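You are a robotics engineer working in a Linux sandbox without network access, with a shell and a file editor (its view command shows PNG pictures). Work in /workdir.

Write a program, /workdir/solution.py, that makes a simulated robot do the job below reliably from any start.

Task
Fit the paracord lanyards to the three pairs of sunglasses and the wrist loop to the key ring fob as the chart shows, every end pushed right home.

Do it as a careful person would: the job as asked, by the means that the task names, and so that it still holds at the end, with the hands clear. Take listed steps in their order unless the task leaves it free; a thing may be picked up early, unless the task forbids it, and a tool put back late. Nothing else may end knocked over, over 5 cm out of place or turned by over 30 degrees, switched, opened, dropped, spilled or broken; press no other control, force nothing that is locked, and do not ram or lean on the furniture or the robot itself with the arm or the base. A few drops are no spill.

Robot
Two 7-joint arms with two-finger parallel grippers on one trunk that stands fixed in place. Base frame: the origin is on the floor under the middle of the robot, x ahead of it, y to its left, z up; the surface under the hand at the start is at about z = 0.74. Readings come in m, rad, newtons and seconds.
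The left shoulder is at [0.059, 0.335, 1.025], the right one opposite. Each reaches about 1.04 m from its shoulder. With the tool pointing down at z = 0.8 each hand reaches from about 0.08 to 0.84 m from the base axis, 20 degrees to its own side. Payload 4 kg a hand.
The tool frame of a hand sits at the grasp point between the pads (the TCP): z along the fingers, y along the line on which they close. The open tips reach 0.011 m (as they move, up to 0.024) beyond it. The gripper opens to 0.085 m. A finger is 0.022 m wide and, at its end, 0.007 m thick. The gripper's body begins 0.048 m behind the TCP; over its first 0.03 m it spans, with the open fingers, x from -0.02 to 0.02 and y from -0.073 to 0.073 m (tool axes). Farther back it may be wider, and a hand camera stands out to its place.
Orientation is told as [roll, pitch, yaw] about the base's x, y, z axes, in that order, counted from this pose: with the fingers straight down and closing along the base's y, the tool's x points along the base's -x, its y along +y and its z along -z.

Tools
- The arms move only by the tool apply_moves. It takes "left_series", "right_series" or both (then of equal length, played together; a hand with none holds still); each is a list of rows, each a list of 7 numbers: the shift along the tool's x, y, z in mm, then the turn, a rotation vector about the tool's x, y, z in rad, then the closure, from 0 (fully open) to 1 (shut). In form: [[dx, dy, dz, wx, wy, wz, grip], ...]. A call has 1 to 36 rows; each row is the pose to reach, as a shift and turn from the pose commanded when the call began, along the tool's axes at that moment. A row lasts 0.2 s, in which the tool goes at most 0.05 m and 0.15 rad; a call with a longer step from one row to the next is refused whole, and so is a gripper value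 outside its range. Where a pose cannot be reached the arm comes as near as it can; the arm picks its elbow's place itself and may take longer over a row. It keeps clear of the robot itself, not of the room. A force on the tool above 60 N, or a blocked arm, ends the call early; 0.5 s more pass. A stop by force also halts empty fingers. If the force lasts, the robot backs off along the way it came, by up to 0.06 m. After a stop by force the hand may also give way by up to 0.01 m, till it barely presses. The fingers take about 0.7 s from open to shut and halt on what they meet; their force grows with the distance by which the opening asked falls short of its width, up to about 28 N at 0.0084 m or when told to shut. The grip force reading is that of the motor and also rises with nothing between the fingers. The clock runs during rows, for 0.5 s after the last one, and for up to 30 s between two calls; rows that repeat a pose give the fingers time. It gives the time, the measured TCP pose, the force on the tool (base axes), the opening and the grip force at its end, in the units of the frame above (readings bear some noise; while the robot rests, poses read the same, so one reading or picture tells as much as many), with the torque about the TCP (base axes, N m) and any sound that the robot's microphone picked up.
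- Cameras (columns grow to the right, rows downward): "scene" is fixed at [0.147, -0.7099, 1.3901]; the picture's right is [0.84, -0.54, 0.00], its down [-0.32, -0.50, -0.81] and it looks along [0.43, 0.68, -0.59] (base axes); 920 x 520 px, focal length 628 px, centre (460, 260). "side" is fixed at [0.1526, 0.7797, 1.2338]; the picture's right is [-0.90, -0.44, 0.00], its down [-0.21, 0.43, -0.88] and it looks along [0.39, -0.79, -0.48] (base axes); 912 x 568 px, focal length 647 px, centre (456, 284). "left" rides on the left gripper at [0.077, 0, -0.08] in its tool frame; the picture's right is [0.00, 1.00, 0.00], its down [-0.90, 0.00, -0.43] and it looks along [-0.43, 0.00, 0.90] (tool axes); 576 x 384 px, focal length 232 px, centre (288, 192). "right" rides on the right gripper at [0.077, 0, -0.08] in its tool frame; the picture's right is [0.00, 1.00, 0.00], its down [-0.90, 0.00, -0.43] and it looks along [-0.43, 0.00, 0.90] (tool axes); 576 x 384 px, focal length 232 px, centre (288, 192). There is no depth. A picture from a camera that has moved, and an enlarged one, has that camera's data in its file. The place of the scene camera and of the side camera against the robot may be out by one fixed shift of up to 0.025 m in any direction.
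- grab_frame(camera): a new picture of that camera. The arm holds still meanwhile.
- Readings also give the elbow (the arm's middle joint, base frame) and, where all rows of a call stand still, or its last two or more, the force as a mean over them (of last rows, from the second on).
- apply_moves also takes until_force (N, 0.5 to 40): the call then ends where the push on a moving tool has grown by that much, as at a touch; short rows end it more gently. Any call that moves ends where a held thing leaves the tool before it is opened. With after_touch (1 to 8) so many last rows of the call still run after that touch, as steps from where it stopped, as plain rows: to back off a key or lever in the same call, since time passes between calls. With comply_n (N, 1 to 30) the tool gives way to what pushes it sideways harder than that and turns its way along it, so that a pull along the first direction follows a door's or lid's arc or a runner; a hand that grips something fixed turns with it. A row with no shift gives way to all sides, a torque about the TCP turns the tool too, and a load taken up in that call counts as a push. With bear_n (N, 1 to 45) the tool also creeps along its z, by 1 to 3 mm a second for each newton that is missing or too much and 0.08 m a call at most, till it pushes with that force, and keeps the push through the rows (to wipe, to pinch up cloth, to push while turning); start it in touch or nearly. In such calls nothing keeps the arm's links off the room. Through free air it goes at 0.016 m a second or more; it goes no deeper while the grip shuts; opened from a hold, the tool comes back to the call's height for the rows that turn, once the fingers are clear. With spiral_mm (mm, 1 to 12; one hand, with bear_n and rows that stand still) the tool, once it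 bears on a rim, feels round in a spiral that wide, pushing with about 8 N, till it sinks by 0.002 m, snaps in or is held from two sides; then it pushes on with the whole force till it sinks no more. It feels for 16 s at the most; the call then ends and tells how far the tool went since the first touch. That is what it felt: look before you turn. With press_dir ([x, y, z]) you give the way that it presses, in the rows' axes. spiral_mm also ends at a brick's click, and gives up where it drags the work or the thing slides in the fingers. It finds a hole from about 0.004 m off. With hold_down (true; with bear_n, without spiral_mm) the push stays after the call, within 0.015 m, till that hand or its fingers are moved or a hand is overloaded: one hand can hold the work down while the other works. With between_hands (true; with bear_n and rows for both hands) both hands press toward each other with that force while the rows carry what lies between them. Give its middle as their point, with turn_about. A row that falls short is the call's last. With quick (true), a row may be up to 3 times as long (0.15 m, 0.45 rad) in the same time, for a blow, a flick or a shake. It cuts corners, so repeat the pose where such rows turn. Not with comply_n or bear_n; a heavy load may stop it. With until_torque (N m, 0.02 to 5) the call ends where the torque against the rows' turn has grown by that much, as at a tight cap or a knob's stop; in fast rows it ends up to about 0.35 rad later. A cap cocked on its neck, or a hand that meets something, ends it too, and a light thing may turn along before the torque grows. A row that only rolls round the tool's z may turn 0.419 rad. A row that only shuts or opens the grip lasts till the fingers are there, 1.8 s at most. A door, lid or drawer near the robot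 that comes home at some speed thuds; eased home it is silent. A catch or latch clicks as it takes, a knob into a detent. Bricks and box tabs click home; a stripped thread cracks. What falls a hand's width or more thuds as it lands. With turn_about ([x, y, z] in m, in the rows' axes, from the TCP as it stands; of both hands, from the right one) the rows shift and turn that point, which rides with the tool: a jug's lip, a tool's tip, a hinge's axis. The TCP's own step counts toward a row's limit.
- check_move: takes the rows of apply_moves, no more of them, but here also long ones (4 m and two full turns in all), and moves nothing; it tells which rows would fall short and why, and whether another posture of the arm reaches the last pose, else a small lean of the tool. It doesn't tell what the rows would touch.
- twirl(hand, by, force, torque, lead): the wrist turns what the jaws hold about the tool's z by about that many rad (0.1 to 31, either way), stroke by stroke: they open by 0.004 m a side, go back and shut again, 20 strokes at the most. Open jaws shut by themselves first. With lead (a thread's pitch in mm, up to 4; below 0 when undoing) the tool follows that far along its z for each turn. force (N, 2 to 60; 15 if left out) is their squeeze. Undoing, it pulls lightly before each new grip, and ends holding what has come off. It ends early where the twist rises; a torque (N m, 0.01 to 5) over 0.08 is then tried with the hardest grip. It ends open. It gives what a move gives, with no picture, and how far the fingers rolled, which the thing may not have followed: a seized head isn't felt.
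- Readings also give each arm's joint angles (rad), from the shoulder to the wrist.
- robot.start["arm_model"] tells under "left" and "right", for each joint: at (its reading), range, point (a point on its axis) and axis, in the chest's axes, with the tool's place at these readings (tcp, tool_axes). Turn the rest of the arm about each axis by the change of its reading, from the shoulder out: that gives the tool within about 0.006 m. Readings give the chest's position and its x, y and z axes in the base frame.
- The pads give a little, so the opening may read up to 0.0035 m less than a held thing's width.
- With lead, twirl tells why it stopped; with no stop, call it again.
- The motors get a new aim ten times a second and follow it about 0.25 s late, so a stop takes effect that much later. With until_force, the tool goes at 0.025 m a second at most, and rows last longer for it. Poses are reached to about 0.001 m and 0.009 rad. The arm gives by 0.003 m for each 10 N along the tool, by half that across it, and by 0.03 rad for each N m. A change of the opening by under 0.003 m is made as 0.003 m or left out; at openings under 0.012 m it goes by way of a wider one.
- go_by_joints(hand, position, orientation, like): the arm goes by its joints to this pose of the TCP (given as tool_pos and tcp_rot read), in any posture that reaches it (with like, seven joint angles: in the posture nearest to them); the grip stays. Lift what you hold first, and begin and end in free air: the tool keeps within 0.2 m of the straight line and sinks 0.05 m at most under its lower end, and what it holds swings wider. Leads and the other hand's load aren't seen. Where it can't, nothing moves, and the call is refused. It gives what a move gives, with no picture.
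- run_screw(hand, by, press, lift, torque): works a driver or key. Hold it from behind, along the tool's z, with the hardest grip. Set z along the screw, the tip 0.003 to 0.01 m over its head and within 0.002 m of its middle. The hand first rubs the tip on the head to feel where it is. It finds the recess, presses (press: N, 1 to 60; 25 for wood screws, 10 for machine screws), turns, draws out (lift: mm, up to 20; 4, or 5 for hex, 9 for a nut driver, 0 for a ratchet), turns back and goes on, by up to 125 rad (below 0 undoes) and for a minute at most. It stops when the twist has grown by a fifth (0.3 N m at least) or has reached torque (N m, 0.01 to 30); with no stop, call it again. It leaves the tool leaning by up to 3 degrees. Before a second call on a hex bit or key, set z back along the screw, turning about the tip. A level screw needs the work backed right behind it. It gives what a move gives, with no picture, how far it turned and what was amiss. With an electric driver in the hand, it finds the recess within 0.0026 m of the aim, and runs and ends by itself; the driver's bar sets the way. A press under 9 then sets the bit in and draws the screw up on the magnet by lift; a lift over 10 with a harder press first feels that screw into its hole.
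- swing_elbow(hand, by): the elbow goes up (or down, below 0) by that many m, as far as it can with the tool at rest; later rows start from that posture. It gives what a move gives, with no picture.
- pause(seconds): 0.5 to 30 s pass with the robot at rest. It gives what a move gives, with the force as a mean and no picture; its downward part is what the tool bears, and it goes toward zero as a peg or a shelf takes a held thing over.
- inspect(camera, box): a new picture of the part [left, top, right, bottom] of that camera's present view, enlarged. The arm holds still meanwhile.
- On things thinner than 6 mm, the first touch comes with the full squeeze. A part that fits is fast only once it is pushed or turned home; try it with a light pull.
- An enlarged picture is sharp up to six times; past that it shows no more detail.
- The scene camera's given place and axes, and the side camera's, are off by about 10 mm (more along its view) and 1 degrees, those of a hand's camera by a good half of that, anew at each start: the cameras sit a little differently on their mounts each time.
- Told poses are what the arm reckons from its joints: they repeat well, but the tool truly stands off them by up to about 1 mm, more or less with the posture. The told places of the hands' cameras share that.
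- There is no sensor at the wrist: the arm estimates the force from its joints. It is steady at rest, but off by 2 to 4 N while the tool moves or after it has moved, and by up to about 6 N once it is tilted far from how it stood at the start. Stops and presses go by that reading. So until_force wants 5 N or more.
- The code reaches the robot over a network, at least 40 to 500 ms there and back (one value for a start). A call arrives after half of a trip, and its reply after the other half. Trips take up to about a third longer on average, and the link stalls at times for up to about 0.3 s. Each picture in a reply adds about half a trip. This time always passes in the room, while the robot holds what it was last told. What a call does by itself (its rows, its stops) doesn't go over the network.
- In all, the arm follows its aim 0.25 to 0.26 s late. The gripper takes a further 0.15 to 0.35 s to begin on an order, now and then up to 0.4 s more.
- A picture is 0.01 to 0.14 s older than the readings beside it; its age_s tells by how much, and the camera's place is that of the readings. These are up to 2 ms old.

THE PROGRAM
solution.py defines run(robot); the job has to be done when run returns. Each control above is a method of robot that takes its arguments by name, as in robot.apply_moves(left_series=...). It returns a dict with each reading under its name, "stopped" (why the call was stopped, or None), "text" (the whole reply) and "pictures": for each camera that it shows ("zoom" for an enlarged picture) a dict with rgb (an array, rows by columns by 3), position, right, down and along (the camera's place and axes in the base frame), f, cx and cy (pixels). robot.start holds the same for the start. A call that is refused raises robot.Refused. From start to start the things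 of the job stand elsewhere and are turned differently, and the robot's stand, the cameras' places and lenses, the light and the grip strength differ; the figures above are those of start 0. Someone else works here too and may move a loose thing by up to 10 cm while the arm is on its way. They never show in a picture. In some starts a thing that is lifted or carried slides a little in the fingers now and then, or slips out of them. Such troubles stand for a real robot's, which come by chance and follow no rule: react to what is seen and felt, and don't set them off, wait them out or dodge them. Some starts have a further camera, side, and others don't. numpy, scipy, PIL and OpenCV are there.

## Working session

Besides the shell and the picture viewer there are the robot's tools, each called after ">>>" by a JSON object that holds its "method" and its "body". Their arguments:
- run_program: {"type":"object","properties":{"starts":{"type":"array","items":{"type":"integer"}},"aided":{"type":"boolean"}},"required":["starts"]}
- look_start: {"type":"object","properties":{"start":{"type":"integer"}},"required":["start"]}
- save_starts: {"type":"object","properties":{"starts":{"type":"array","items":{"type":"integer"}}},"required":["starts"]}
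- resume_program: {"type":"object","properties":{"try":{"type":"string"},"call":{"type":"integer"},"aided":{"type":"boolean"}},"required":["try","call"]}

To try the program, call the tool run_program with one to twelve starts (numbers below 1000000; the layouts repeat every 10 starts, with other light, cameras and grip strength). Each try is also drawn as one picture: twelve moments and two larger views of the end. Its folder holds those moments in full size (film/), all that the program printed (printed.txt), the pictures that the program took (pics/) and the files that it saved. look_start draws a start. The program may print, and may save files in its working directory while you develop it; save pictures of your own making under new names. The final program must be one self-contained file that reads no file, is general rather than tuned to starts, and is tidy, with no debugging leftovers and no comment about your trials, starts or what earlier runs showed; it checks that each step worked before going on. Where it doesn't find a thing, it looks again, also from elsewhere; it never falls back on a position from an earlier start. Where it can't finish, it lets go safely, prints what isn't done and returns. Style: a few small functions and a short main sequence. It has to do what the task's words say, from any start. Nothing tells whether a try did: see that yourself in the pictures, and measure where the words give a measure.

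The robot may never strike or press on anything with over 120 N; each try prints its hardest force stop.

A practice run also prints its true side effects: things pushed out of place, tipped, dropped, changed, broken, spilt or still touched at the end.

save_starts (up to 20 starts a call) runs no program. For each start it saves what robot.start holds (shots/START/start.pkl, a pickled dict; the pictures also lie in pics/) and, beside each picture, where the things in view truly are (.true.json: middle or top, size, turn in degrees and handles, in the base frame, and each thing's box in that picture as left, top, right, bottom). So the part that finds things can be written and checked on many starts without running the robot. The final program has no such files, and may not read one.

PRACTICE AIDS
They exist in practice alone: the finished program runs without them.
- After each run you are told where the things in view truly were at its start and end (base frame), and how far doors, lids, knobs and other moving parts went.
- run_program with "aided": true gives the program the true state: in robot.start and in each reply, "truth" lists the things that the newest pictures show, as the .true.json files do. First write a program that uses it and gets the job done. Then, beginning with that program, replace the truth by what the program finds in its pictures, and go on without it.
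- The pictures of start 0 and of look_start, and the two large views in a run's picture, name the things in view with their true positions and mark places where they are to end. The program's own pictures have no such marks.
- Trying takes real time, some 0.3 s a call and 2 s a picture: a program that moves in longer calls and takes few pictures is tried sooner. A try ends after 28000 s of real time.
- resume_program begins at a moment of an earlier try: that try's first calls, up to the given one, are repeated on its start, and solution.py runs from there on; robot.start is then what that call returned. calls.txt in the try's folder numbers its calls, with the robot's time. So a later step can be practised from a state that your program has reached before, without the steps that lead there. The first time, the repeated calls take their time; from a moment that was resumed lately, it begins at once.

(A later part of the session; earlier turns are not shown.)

View /workdir/v/a.png

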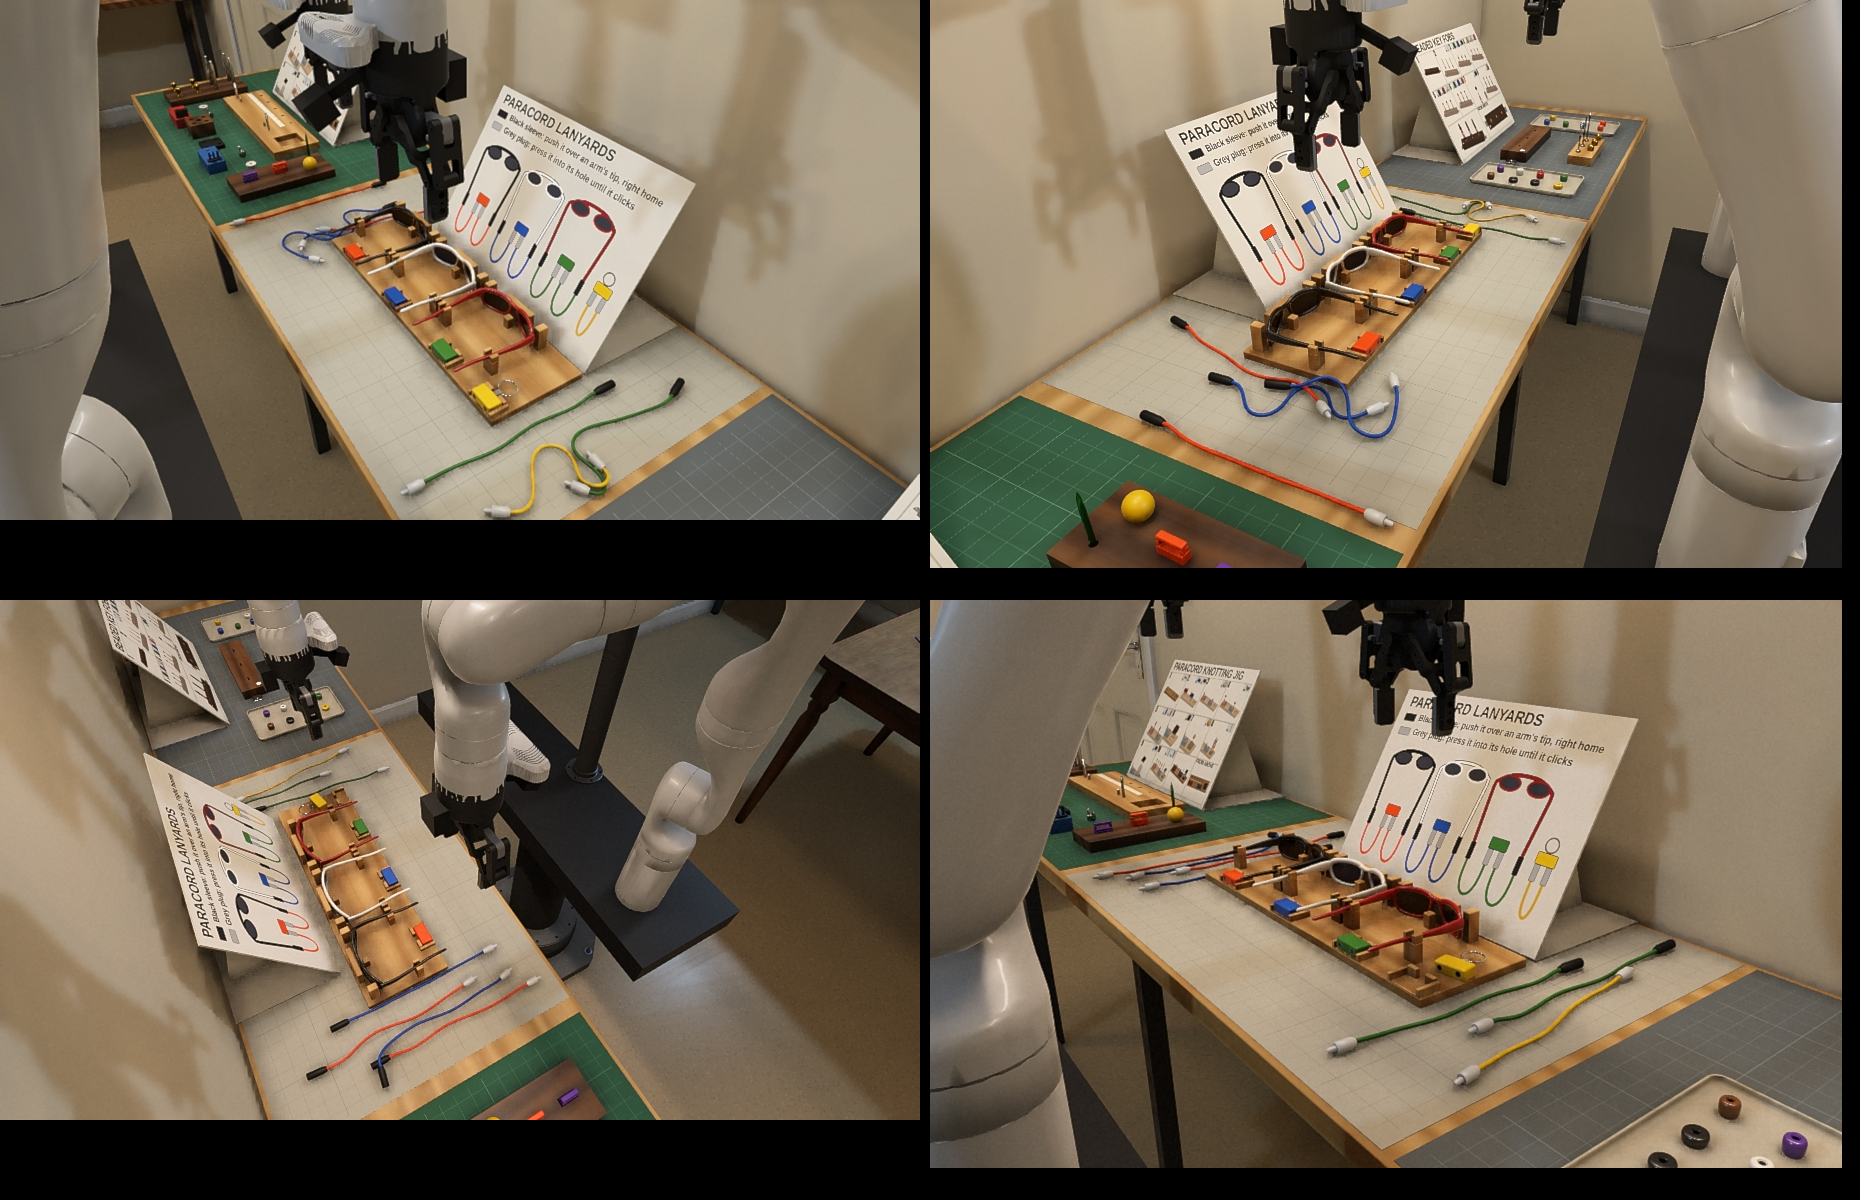

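```bash
cd /workdir; cat > base.py <<'EOF'
import numpy as np, cv2, pickle, time
from scipy.spatial.transform import Rotation as Rot
R0 = np.diag([-1.0, 1.0, -1.0])
def ori(roll=0., pitch=0., yaw=0.):
    return Rot.from_euler('xyz', [roll, pitch, yaw]).as_matrix() @ R0
class Arm:
    def __init__(s, robot, side):
        s.robot, s.side = robot, side
        s.grip = 0.0
        s.read(robot.start)
    def read(s, r):
        s.r = r
        s.p = np.array(r[s.side + '_tool_pos']); s.R = ori(*r[s.side + '_tcp_rot'])
        s.F = np.array(r[s.side + '_force']); s.w = r[s.side + '_width']
    def go(s, p=None, R=None, grip=None, step=0.04, turn=0.12, hold=0, **kw):
        p = s.p if p is None else np.asarray(p, float)
        R = s.R if R is None else R
        if grip is not None: s.grip = grip
        d = s.R.T @ (p - s.p); w = Rot.from_matrix(s.R.T @ R).as_rotvec()
        n = int(max(1, np.ceil(np.linalg.norm(d) / step), np.ceil(np.linalg.norm(w) / turn)))
        rows = [[*(d * 1000 * k / n), *(w * k / n), s.grip] for k in range(1, n + 1)]
        rows += [rows[-1]] * hold
        r = s.robot.apply_moves(**{s.side + '_series': [[float(v) for v in q] for q in rows]}, **kw)
        s.read(r)
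        return r
def save(name, pic):
    pickle.dump(pic, open(name + '.pkl', 'wb'))
EOF
cat base.py > solution.py; cat >> solution.py <<'EOF'
def run(robot):
    print(robot.start.keys())
    L, Rr = Arm(robot, 'left'), Arm(robot, 'right')
    r = L.go([0.45, 0.40, 1.0], ori())
    print(r['text'], r['pictures'].keys())
    t=time.time()
    for y in (-0.2, -0.11, 0.02):
        r = Rr.go([0.50, y, 0.85], ori())
        print(r['text'])
        save(f'top{y}', robot.grab_frame(camera='right')['pictures']['right'])
        r = robot.inspect(camera='right', box=[144, 60, 432, 252])
        print(r['text'], {k: (v.shape if k == 'rgb' else v) for k, v in r['pictures']['zoom'].items()})
        save(f'topz{y}', r['pictures']['zoom'])
    for y in (0.02, -0.11, -0.2):
        r = Rr.go([0.44, y, 0.80], ori(0, -0.6, 0))
        print(r['text'])
        save(f'fr{y}', robot.grab_frame(camera='right')['pictures']['right'])
        r = robot.inspect(camera='right', box=[144, 60, 432, 252])
        save(f'frz{y}', r['pictures']['zoom'])
    Rr.go([0.44, -0.2, 0.9], ori())
    print(time.time()-t)
EOF
```

```text
(no output)
```

>>> {"method": "run_program", "body": {"starts": [3], "aided": true}}

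```text
start 3: the program ran to its end; ended at 18 s after 20 calls; force stops 0; side effects: none; picture: runs/002_start3/film.png
truly, at the start (base frame, m): orange lanyard cord middle [0.601, 0.336, 0.743]; orange cord sleeve middle [0.749, 0.344, 0.746], turned -95.0 degrees; orange cord plug middle [0.452, 0.329, 0.746], turned -86.0 degrees; orange lanyard cord middle [0.502, 0.382, 0.743]; orange cord plug middle [0.353, 0.385, 0.746], turned -91.0 degrees; orange cord sleeve middle [0.652, 0.379, 0.746], turned -90.0 degrees; blue lanyard cord middle [0.536, 0.358, 0.744]; blue cord sleeve middle [0.658, 0.403, 0.749], turned 4.0 degrees; blue cord plug middle [0.389, 0.349, 0.746], turned -78.0 degrees; blue lanyard cord middle [0.538, 0.292, 0.743]; blue cord plug middle [0.389, 0.292, 0.746], turned -90.0 degrees; blue cord sleeve middle [0.688, 0.29, 0.746], turned -90.0 degrees; green lanyard cord middle [0.515, -0.248, 0.743]; green cord sleeve middle [0.665, -0.257, 0.746], turned -94.0 degrees; green cord plug middle [0.366, -0.237, 0.746], turned -94.0 degrees; green lanyard cord middle [0.641, -0.291, 0.743]
truly, at the end (base frame, m): orange lanyard cord middle [0.601, 0.336, 0.743]; orange cord sleeve middle [0.749, 0.344, 0.746], turned -95.0 degrees; orange cord plug middle [0.452, 0.329, 0.746], turned -86.0 degrees; orange lanyard cord middle [0.502, 0.382, 0.743]; orange cord plug middle [0.353, 0.385, 0.746], turned -91.0 degrees; orange cord sleeve middle [0.652, 0.379, 0.746], turned -90.0 degrees; blue lanyard cord middle [0.536, 0.358, 0.744]; blue cord sleeve middle [0.658, 0.403, 0.749], turned 4.0 degrees; blue cord plug middle [0.389, 0.349, 0.746], turned -78.0 degrees; blue lanyard cord middle [0.538, 0.292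, 0.743]; blue cord plug middle [0.389, 0.292, 0.746], turned -90.0 degrees; blue cord sleeve middle [0.688, 0.29, 0.746], turned -90.0 degrees; green lanyard cord middle [0.515, -0.248, 0.743]; green cord sleeve middle [0.665, -0.257, 0.746], turned -94.0 degrees; green cord plug middle [0.366, -0.237, 0.746], turned -94.0 degrees; green lanyard cord middle [0.641, -0.291, 0.743]
), 'right': array([-0.002 ,  1.    , -0.0029]), 'down': array([0.9032, 0.0032, 0.4293]), 'along': array([ 0.4293, -0.0018, -0.9032]), 'f': 465.1, 'cx': 288.0, 'cy': 264.0, 'age_s': 0.047, 'rgb': (384, 576, 3)}
t: 8.4
left_tool_pos: [0.4505, 0.3997, 1.0001]
left_tcp_rot: [0.0, 0.0, 0.0]
left_force: [-0.6, -0.5, 0.4]
left_ft_torque: [0.08, -0.12, 0.1]
left_width: 0.0851
left_grasp_force: 0.0
left_joint angles: [-0.742, 0.351, -0.761, 1.693, 0.255, 1.203, 3.06]
left_elbow: [0.1591, 0.43, 1.4219]
right_tool_pos: [0.4404, 0.0205, 0.8005]
right_tcp_rot: [0.009, -0.604, -0.014]
right_force: [-0.1, -1.1, -0.9]
right_ft_torque: [0.24, -0.22, 0.02]
right_width: 0.0851
right_grasp_force: 0.0
right_joint angles: [1.339, 0.749, 0.429, 2.012, 1.119, 0.257, 1.002]
right_elbow: [0.1319, -0.051, 1.3309]
right joints allow a turn about the tool's z of: [4.538, -2.269]
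chest position: [-0.0001, -0.0, 1.0249]
chest axes: [[1.0, 0.0, 0.0], [0.0, 1.0, 0.0], [0.0, 0.0, 1.0]]
t: 10.2
left_tool_pos: [0.4504, 0.3997, 1.0002]
left_tcp_rot: [0.0, 0.0, 0.0]
left_force: [0.5, -1.3, 0.7]
left_ft_torque: [0.14, -0.07, 0.04]
left_width: 0.0851
left_grasp_force: 0.0
left_joint angles: [-0.744, 0.349, -0.761, 1.693, 0.255, 1.201, 3.061]
left_elbow: [0.158, 0.4298, 1.422]
right_tool_pos: [0.4405, -0.1092, 0.8001]
right_tcp_rot: [0.0, -0.599, 0.0]
right_force: [-2.6, 1.0, -1.5]
right_ft_torque: [-0.28, -0.55, -0.01]
right_width: 0.0851
right_grasp_force: 0.1
right_joint angles: [1.578, 0.953, 1.15, 2.365, 1.038, -0.459, 1.187]
right_elbow: [0.0671, 0.0159, 1.2641]
right joints allow a turn about the tool's z of: [6.283, -2.269]
chest position: [-0.0001, -0.0, 1.0249]
chest axes: [[1.0, 0.0, 0.0], [0.0, 1.0, 0.0], [0.0, 0.0, 1.0]]
t: 15.7
left_tool_pos: [0.4504, 0.3997, 1.0002]
left_tcp_rot: [0.0, 0.0, 0.0]
left_force: [0.8, -0.8, 1.2]
left_ft_torque: [0.27, -0.04, -0.02]
left_width: 0.0851
left_grasp_force: 0.1
left_joint angles: [-0.744, 0.349, -0.761, 1.695, 0.255, 1.201, 3.061]
left_elbow: [0.158, 0.4298, 1.422]
right_tool_pos: [0.4403, -0.2009, 0.8003]
right_tcp_rot: [-0.002, -0.6, 0.009]
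right_force: [-0.4, 0.0, -2.2]
right_ft_torque: [-0.02, -0.32, -0.01]
right_width: 0.0851
right_grasp_force: 0.0
right_joint angles: [0.705, 0.611, 0.206, 2.532, -0.37, -0.543, 2.953]
right_elbow: [0.2479, -0.1771, 1.3691]
right joints allow a turn about the tool's z of: [6.283, 0.0]
chest position: [-0.0001, -0.0, 1.0249]
chest axes: [[1.0, 0.0, 0.0], [0.0, 1.0, 0.0], [0.0, 0.0, 1.0]]
6.494325399398804
```

```bash
cd /workdir; ls -R runs/002_start3 | head -80; head -c 2500 runs/002_start3/printed.txt; cat runs/002_start3/calls.txt | cut -c1-200
```

```text
runs/002_start3:
calls.txt
film
film.png
fr-0.11.pkl
fr-0.2.pkl
fr0.02.pkl
frz-0.11.pkl
frz-0.2.pkl
frz0.02.pkl
pics
printed.txt
solution.py
top-0.11.pkl
top-0.2.pkl
top0.02.pkl
topz-0.11.pkl
topz-0.2.pkl
topz0.02.pkl

runs/002_start3/film:
00_0s.png
01_0s.png
02_6s.png
03_6s.png
04_6s.png
05_6s.png
06_16s.png
07_16s.png
08_16s.png
09_16s.png
10_18s.png
11_18s.png

runs/002_start3/pics:
000_left.json
000_left.png
000_right.json
000_right.png
000_scene.json
000_scene.png
000_side.json
000_side.png
003_right.json
003_right.png
004_zoom.json
004_zoom.png
006_right.json
006_right.png
007_zoom.json
007_zoom.png
010_right.json
010_right.png
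011_zoom.json
011_zoom.png
013_right.json
013_right.png
014_zoom.json
014_zoom.png
016_right.json
016_right.png
017_zoom.json
017_zoom.png
020_right.json
020_right.png
021_zoom.json
021_zoom.png
dict_keys(['stopped', 'text', 't', 'left_tool_pos', 'left_tcp_rot', 'left_force', 'left_ft_torque', 'left_width', 'left_grasp_force', 'left_joint angles', 'left_elbow', 'right_tool_pos', 'right_tcp_rot', 'right_force', 'right_ft_torque', 'right_width', 'right_grasp_force', 'right_joint angles', 'right_elbow', 'chest position', 'chest axes', 'truth', 'pictures', 'arm_model'])
t: 1.4
left_tool_pos: [0.4498, 0.3991, 1.0]
left_tcp_rot: [-0.004, 0.0, 0.0]
left_force: [0.5, -1.7, 1.3]
left_ft_torque: [0.36, -0.16, 0.16]
left_width: 0.0851
left_grasp_force: 0.1
left_joint angles: [-0.747, 0.349, -0.763, 1.695, 0.253, 1.201, 3.063]
left_elbow: [0.158, 0.4299, 1.4219]
right_tool_pos: [0.5229, -0.1479, 1.023]
right_tcp_rot: [0.002, 0.0, 0.002]
right_force: [-0.6, 0.3, -1.0]
right_ft_torque: [-0.04, -0.07, -0.01]
right_width: 0.0851
right_grasp_force: 0.1
right_joint angles: [-0.028, 0.564, -0.703, 1.302, 0.356, 1.4, 2.487]
right_elbow: [0.2811, -0.3428, 1.3831]
left joints allow a turn about the tool's z of: [0.873, -6.283]
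chest position: [-0.0001, -0.0001, 1.0249]
chest axes: [[1.0, 0.0, 0.0], [0.0, 1.0, 0.0001], [0.0, -0.0001, 1.0]] dict_keys([])
t: 3.0
left_tool_pos: [0.4506, 0.3999, 1.0001]
left_tcp_rot: [0.0, 0.0, 0.0]
left_force: [0.8, -0.9, 0.6]
left_ft_torque: [0.07, 0.01, 0.18]
left_width: 0.0851
left_grasp_force: 0.1
left_joint angles: [-0.744, 0.349, -0.761, 1.693, 0.255, 1.201, 3.061]
left_elbow: [0.158, 0.4299, 1.4219]
right_tool_pos: [0.4997, -0.2005, 0.8498]
right_tcp_rot: [0.002, 0.0, 0.002]
right_force: [-0.1, -0.1, -0.6]
right_ft_torque: [0.04, -0.25, -0.06]
right_width: 0.0851
right_grasp_force: 0.0
right_joint angles: [-0.119, 0.679, -0.625, 1.735, 0.49, 0.888, 2.428]
right_elbow: [0.318, -0.368, 1.3552]
right joints allow a turn about the tool's z of: [6.283, -1.222]
chest position: [-0.0001, -0.0, 1.0249]
chest axes: [[1.0, 0.0, -0.0001], [0.0, 1.0, 0.0], [0.0001, 0.0, 1.0]]
2.00 times; it has an f, cx and cy of its own {'position': array([ 0.4228, -0.2007,  0.9299]), 'right': array([-0.0034,  1.    ,  0.002 ]), 'down': array([0.9029, 0.0022, 0.4299]), 'along': array([ 0.4299,  0.0033, -0.9029]), 'f': 465.1, 'cx': 288.0, 'cy': 264.0, 'age_s': 0.042, 'rgb': (384, 576, 3)}
t: 4.6
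left_tool_pos: [0.4504, 0.3999, 1.0002]
left_tcp_rot: [0.0, 0.0, 0.0]
left_force: [-0.2, -0.8, 1.2]
left_ft_torque: [0.04, -0.19, 0.12]
left_width: 0.0851
left_grasp_force: 0.1
left_joint angles: [-0.744, 0.349, -0.761, 1.693, 0.257, 1.201, 3.061]
left_elbow: [0.158, 0.1 1.4 s apply_moves
2 3.0 s apply_moves
3 3.1 s grab_frame
4 3.2 s inspect
5 4.6 s apply_moves
6 4.7 s grab_frame
7 4.8 s inspect
8 6.2 s apply_moves
9 6.3 s grab_frame
10 6.5 s inspect
11 8.4 s apply_moves
12 8.5 s grab_frame
13 8.7 s inspect
14 10.2 s apply_moves
15 10.3 s grab_frame
16 10.5 s inspect
17 15.7 s apply_moves
18 15.8 s grab_frame
19 16.0 s inspect
20 18.2 s apply_moves
```

View /workdir/runs/002_start3/film.png

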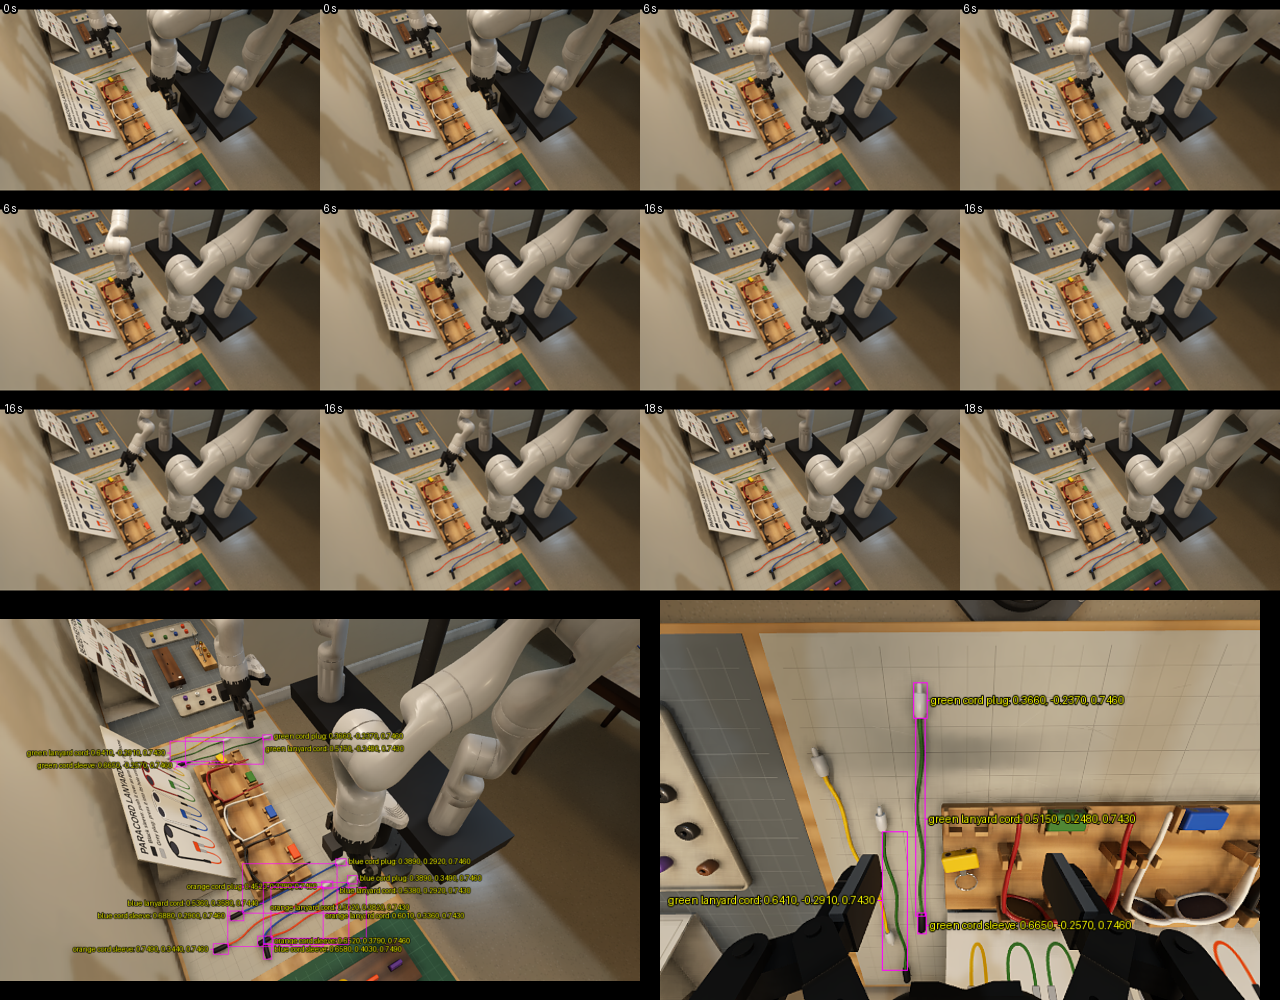

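```bash
cd /workdir; cat > mont.py <<'EOF'
import sys, numpy as np
from PIL import Image, ImageDraw
def mont(files, out, cols=2, scale=1.0, labels=None):
    ims=[Image.open(f).convert('RGB') if isinstance(f,str) else Image.fromarray(f) for f in files]
    ims=[i.resize((int(i.width*scale),int(i.height*scale)),Image.LANCZOS) if scale!=1 else i for i in ims]
    w=max(i.width for i in ims); h=max(i.height for i in ims)
    W=Image.new('RGB',(w*cols,h*((len(ims)+cols-1)//cols)))
    for k,i in enumerate(ims):
        W.paste(i,((k%cols)*w,(k//cols)*h))
        lab = labels[k] if labels else (files[k].split('/')[-1] if isinstance(files[k],str) else '')
        ImageDraw.Draw(W).text(((k%cols)*w+3,(k//cols)*h+3),lab,fill=(255,0,255))
    W.save(out)
if __name__=='__main__':
    mont(sys.argv[4:],sys.argv[1],int(sys.argv[2]),float(sys.argv[3]))
EOF
P=runs/002_start3/pics; python3 mont.py v/a.png 3 1 $P/003_right.png $P/006_right.png $P/010_right.png $P/004_zoom.png $P/007_zoom.png $P/011_zoom.png  $P/020_right.png $P/016_right.png $P/013_right.png $P/021_zoom.png $P/017_zoom.png $P/014_zoom.png
```

```text
(no output)
```

View /workdir/v/a.png

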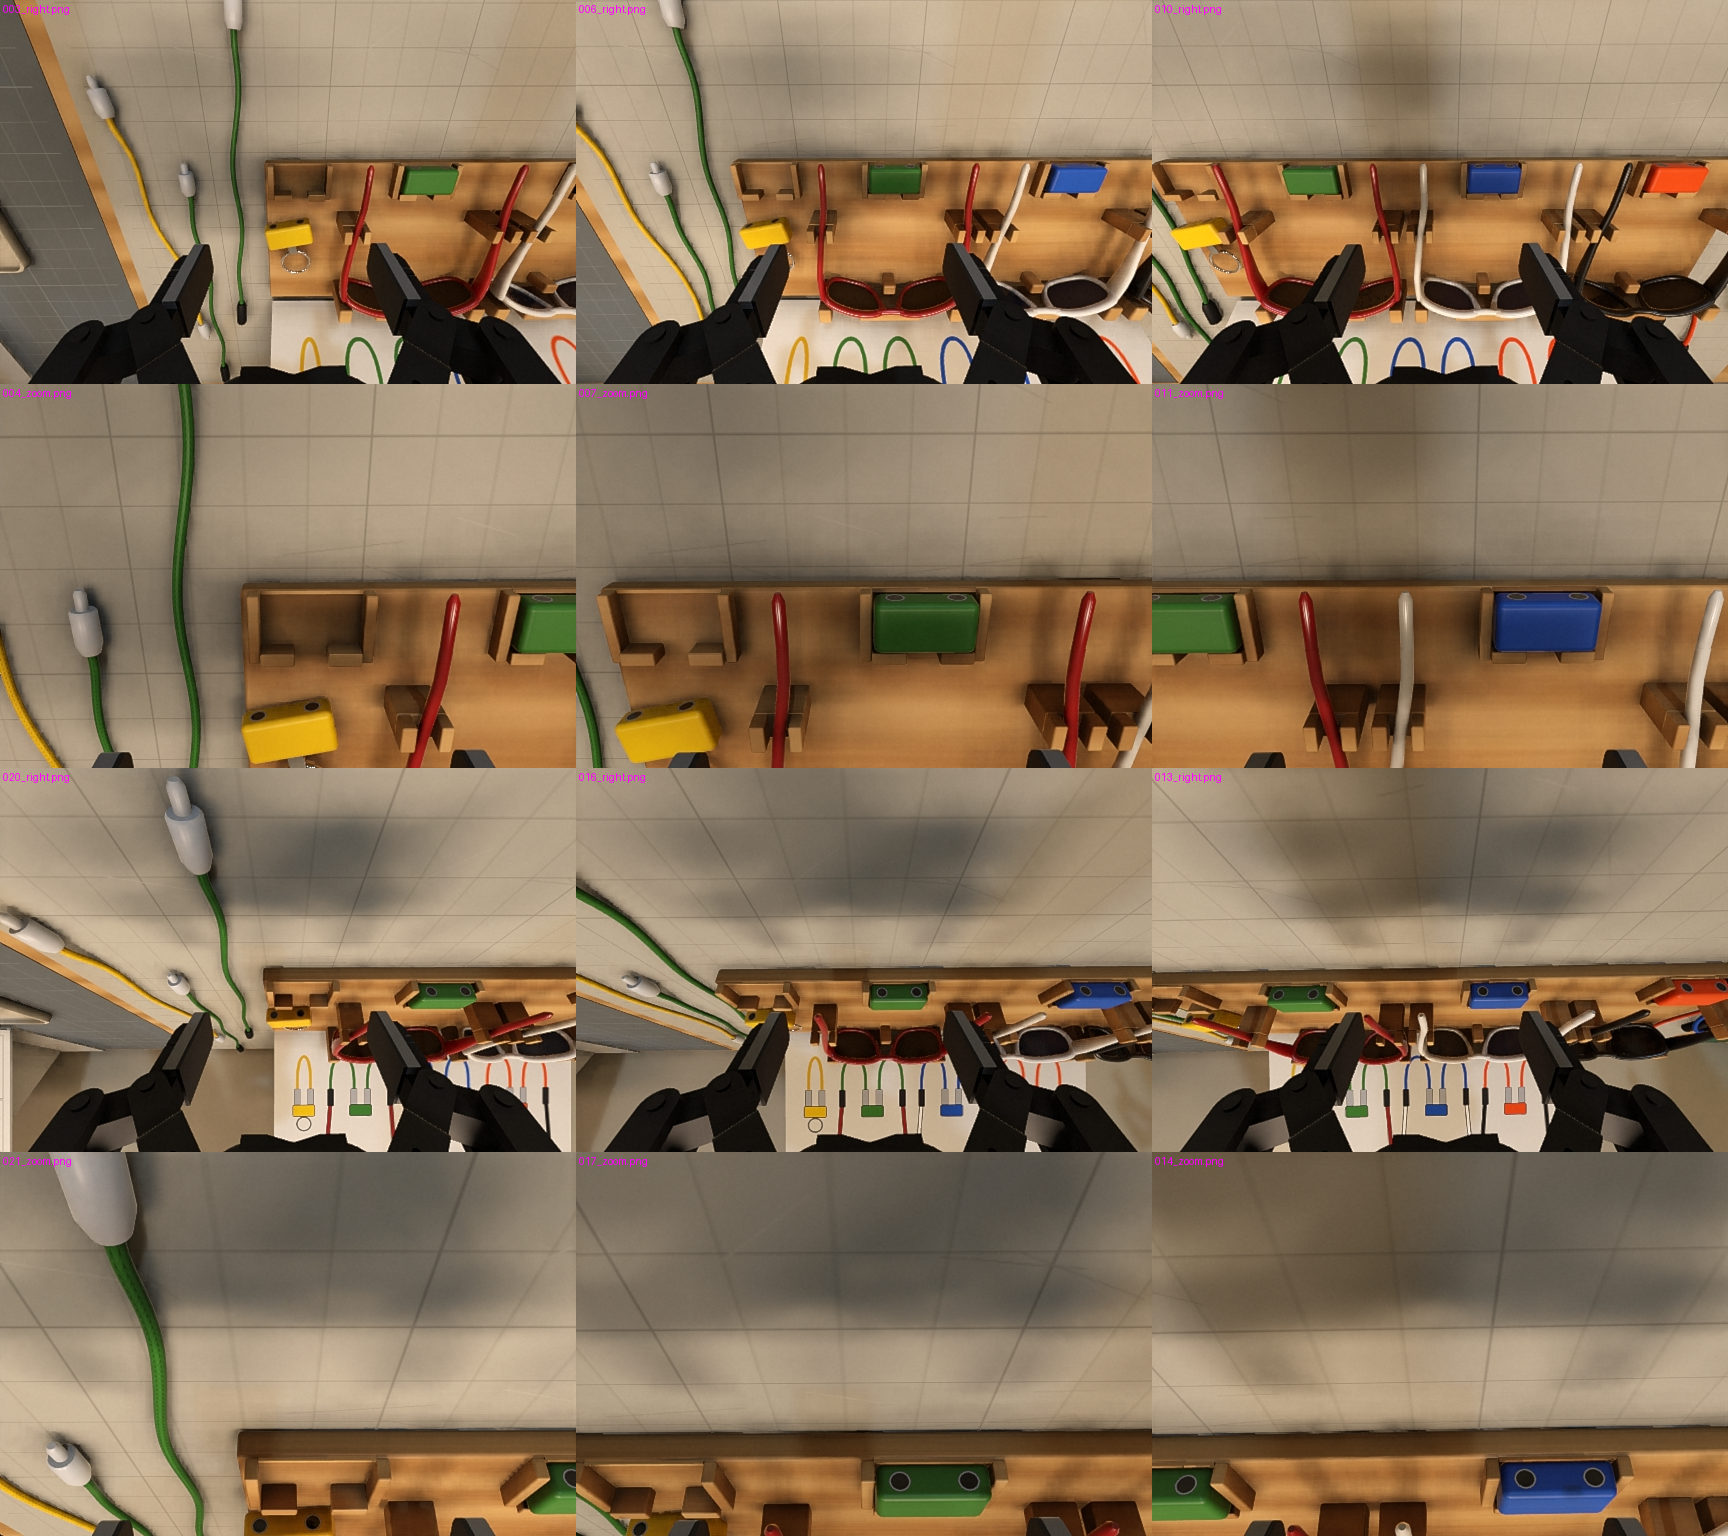

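```bash
cd /workdir; cat base.py > solution.py; cat >> solution.py <<'EOF'
def zoom(robot, cam, pic, P, z):
    d = np.array(P) - pic['position']
    u = pic['cx'] + pic['f'] * d @ pic['right'] / (d @ pic['along']); v = pic['cy'] + pic['f'] * d @ pic['down'] / (d @ pic['along'])
    H, W = pic['rgb'].shape[:2]
    w, h = W / z, H / z
    l = int(np.clip(u - w / 2, 0, W - w)); t = int(np.clip(v - h / 2, 0, H - h))
    return robot.inspect(camera=cam, box=[l, t, int(l + w), int(t + h)])['pictures']['zoom']
def run(robot):
    L, A = Arm(robot, 'left'), Arm(robot, 'right')
    L.go([0.40, 0.45, 1.05], ori())
    log = []
    poses = [([0.50, -0.10, 0.90], (0, 0, 0)), ([0.45, -0.15, 0.88], (0, 0, 0)), ([0.55, -0.05, 0.92], (0, 0, 0)),
             ([0.55, -0.10, 0.90], (0, 0, 0.8)), ([0.55, -0.10, 0.88], (0, 0, 1.57)), ([0.55, -0.10, 0.90], (0, 0, -0.8)), ([0.55, -0.10, 0.88], (0, 0, -1.57)),
             ([0.50, -0.10, 0.88], (0, -0.4, 0)), ([0.50, -0.10, 0.88], (0.4, 0, 0)), ([0.50, -0.10, 0.88], (-0.4, 0, 0)), ([0.55, -0.10, 0.88], (0, 0.3, 0))]
    for p, e in poses:
        r = A.go(p, ori(*e), hold=2)
        pic = robot.grab_frame(camera='right')['pictures']['right']
        log.append((dict((k, v) for k, v in r.items() if k != 'pictures'), pic, []))
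    for p, e, targets in [([0.48, -0.11, 0.80], (0, 0, 0), [([0.54, -0.105, 0.765], 4), ([0.53, -0.165, 0.775], 5), ([0.53, -0.035, 0.775], 5)]),
                          ([0.47, -0.17, 0.79], (0, -0.35, 0), [([0.54, -0.105, 0.765], 4), ([0.53, -0.165, 0.775], 5), ([0.58, -0.21, 0.76], 4)]),
                          ([0.53, -0.27, 0.80], (0, -0.5, 1.57), [([0.54, -0.165, 0.775], 5), ([0.58, -0.165, 0.775], 3)]),
                          ([0.60, -0.20, 0.85], (0, 0, 0), [([0.58, -0.21, 0.76], 4), ([0.53, -0.21, 0.76], 4), ([0.665, -0.257, 0.746], 5)]),
                          ([0.43, -0.237, 0.80], (0, 0, 0), [([0.366, -0.237, 0.746], 5)]),
                          ([0.62, -0.27, 0.83], (0, 0, 0), [([0.665, -0.257, 0.746], 5)]),
                          ([0.665, -0.30, 0.82], (0, 0, 1.57), [([0.665, -0.257, 0.746], 5)]),
                          ]:
        A.go(np.array([A.p[0], A.p[1], 0.87]))
        A.go([p[0], p[1], 0.87], ori(*e))
        r = A.go(p, ori(*e), hold=2)
        pic = robot.grab_frame(camera='right')['pictures']['right']
        log.append((dict((k, v) for k, v in r.items() if k != 'pictures'), pic, [zoom(robot, 'right', pic, P, z) for P, z in targets]))
    A.go([0.5, -0.3, 0.95])
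    save('log', log)
EOF
```

```text
(no output)
```

>>> {"method": "run_program", "body": {"starts": [3]}}

```text
start 3: the program ran to its end; ended at 63 s after 66 calls; force stops 0; side effects: none; picture: runs/003_start3/film.png
truly, at the start (base frame, m): orange lanyard cord middle [0.601, 0.336, 0.743]; orange cord sleeve middle [0.749, 0.344, 0.746], turned -95.0 degrees; orange cord plug middle [0.452, 0.329, 0.746], turned -86.0 degrees; orange lanyard cord middle [0.502, 0.382, 0.743]; orange cord plug middle [0.353, 0.385, 0.746], turned -91.0 degrees; orange cord sleeve middle [0.652, 0.379, 0.746], turned -90.0 degrees; blue lanyard cord middle [0.536, 0.358, 0.744]; blue cord sleeve middle [0.658, 0.403, 0.749], turned 4.0 degrees; blue cord plug middle [0.389, 0.349, 0.746], turned -78.0 degrees; blue lanyard cord middle [0.538, 0.292, 0.743]; blue cord plug middle [0.389, 0.292, 0.746], turned -90.0 degrees; blue cord sleeve middle [0.688, 0.29, 0.746], turned -90.0 degrees; green lanyard cord middle [0.515, -0.248, 0.743]; green cord sleeve middle [0.665, -0.257, 0.746], turned -94.0 degrees; green cord plug middle [0.366, -0.237, 0.746], turned -94.0 degrees; green lanyard cord middle [0.641, -0.291, 0.743]
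truly, at the end (base frame, m): orange lanyard cord middle [0.601, 0.336, 0.743]; orange cord sleeve middle [0.749, 0.344, 0.746], turned -95.0 degrees; orange cord plug middle [0.452, 0.329, 0.746], turned -86.0 degrees; orange lanyard cord middle [0.502, 0.382, 0.743]; orange cord plug middle [0.353, 0.385, 0.746], turned -91.0 degrees; orange cord sleeve middle [0.652, 0.379, 0.746], turned -90.0 degrees; blue lanyard cord middle [0.536, 0.358, 0.744]; blue cord sleeve middle [0.658, 0.403, 0.749], turned 4.0 degrees; blue cord plug middle [0.389, 0.349, 0.746], turned -78.0 degrees; blue lanyard cord middle [0.538, 0.292, 0.743]; blue cord plug middle [0.389, 0.292, 0.746], turned -90.0 degrees; blue cord sleeve middle [0.688, 0.29, 0.746], turned -90.0 degrees; green lanyard cord middle [0.515, -0.248, 0.743]; green cord sleeve middle [0.665, -0.257, 0.746], turned -94.0 degrees; green cord plug middle [0.366, -0.237, 0.746], turned -94.0 degrees; green lanyard cord middle [0.641, -0.291, 0.743]
```

```bash
cd /workdir; python3 mont.py v/a.png 3 1 runs/003_start3/pics/*zoom.png; ls runs/003_start3/pics/*zoom.png | wc -l
```

```text
14
```

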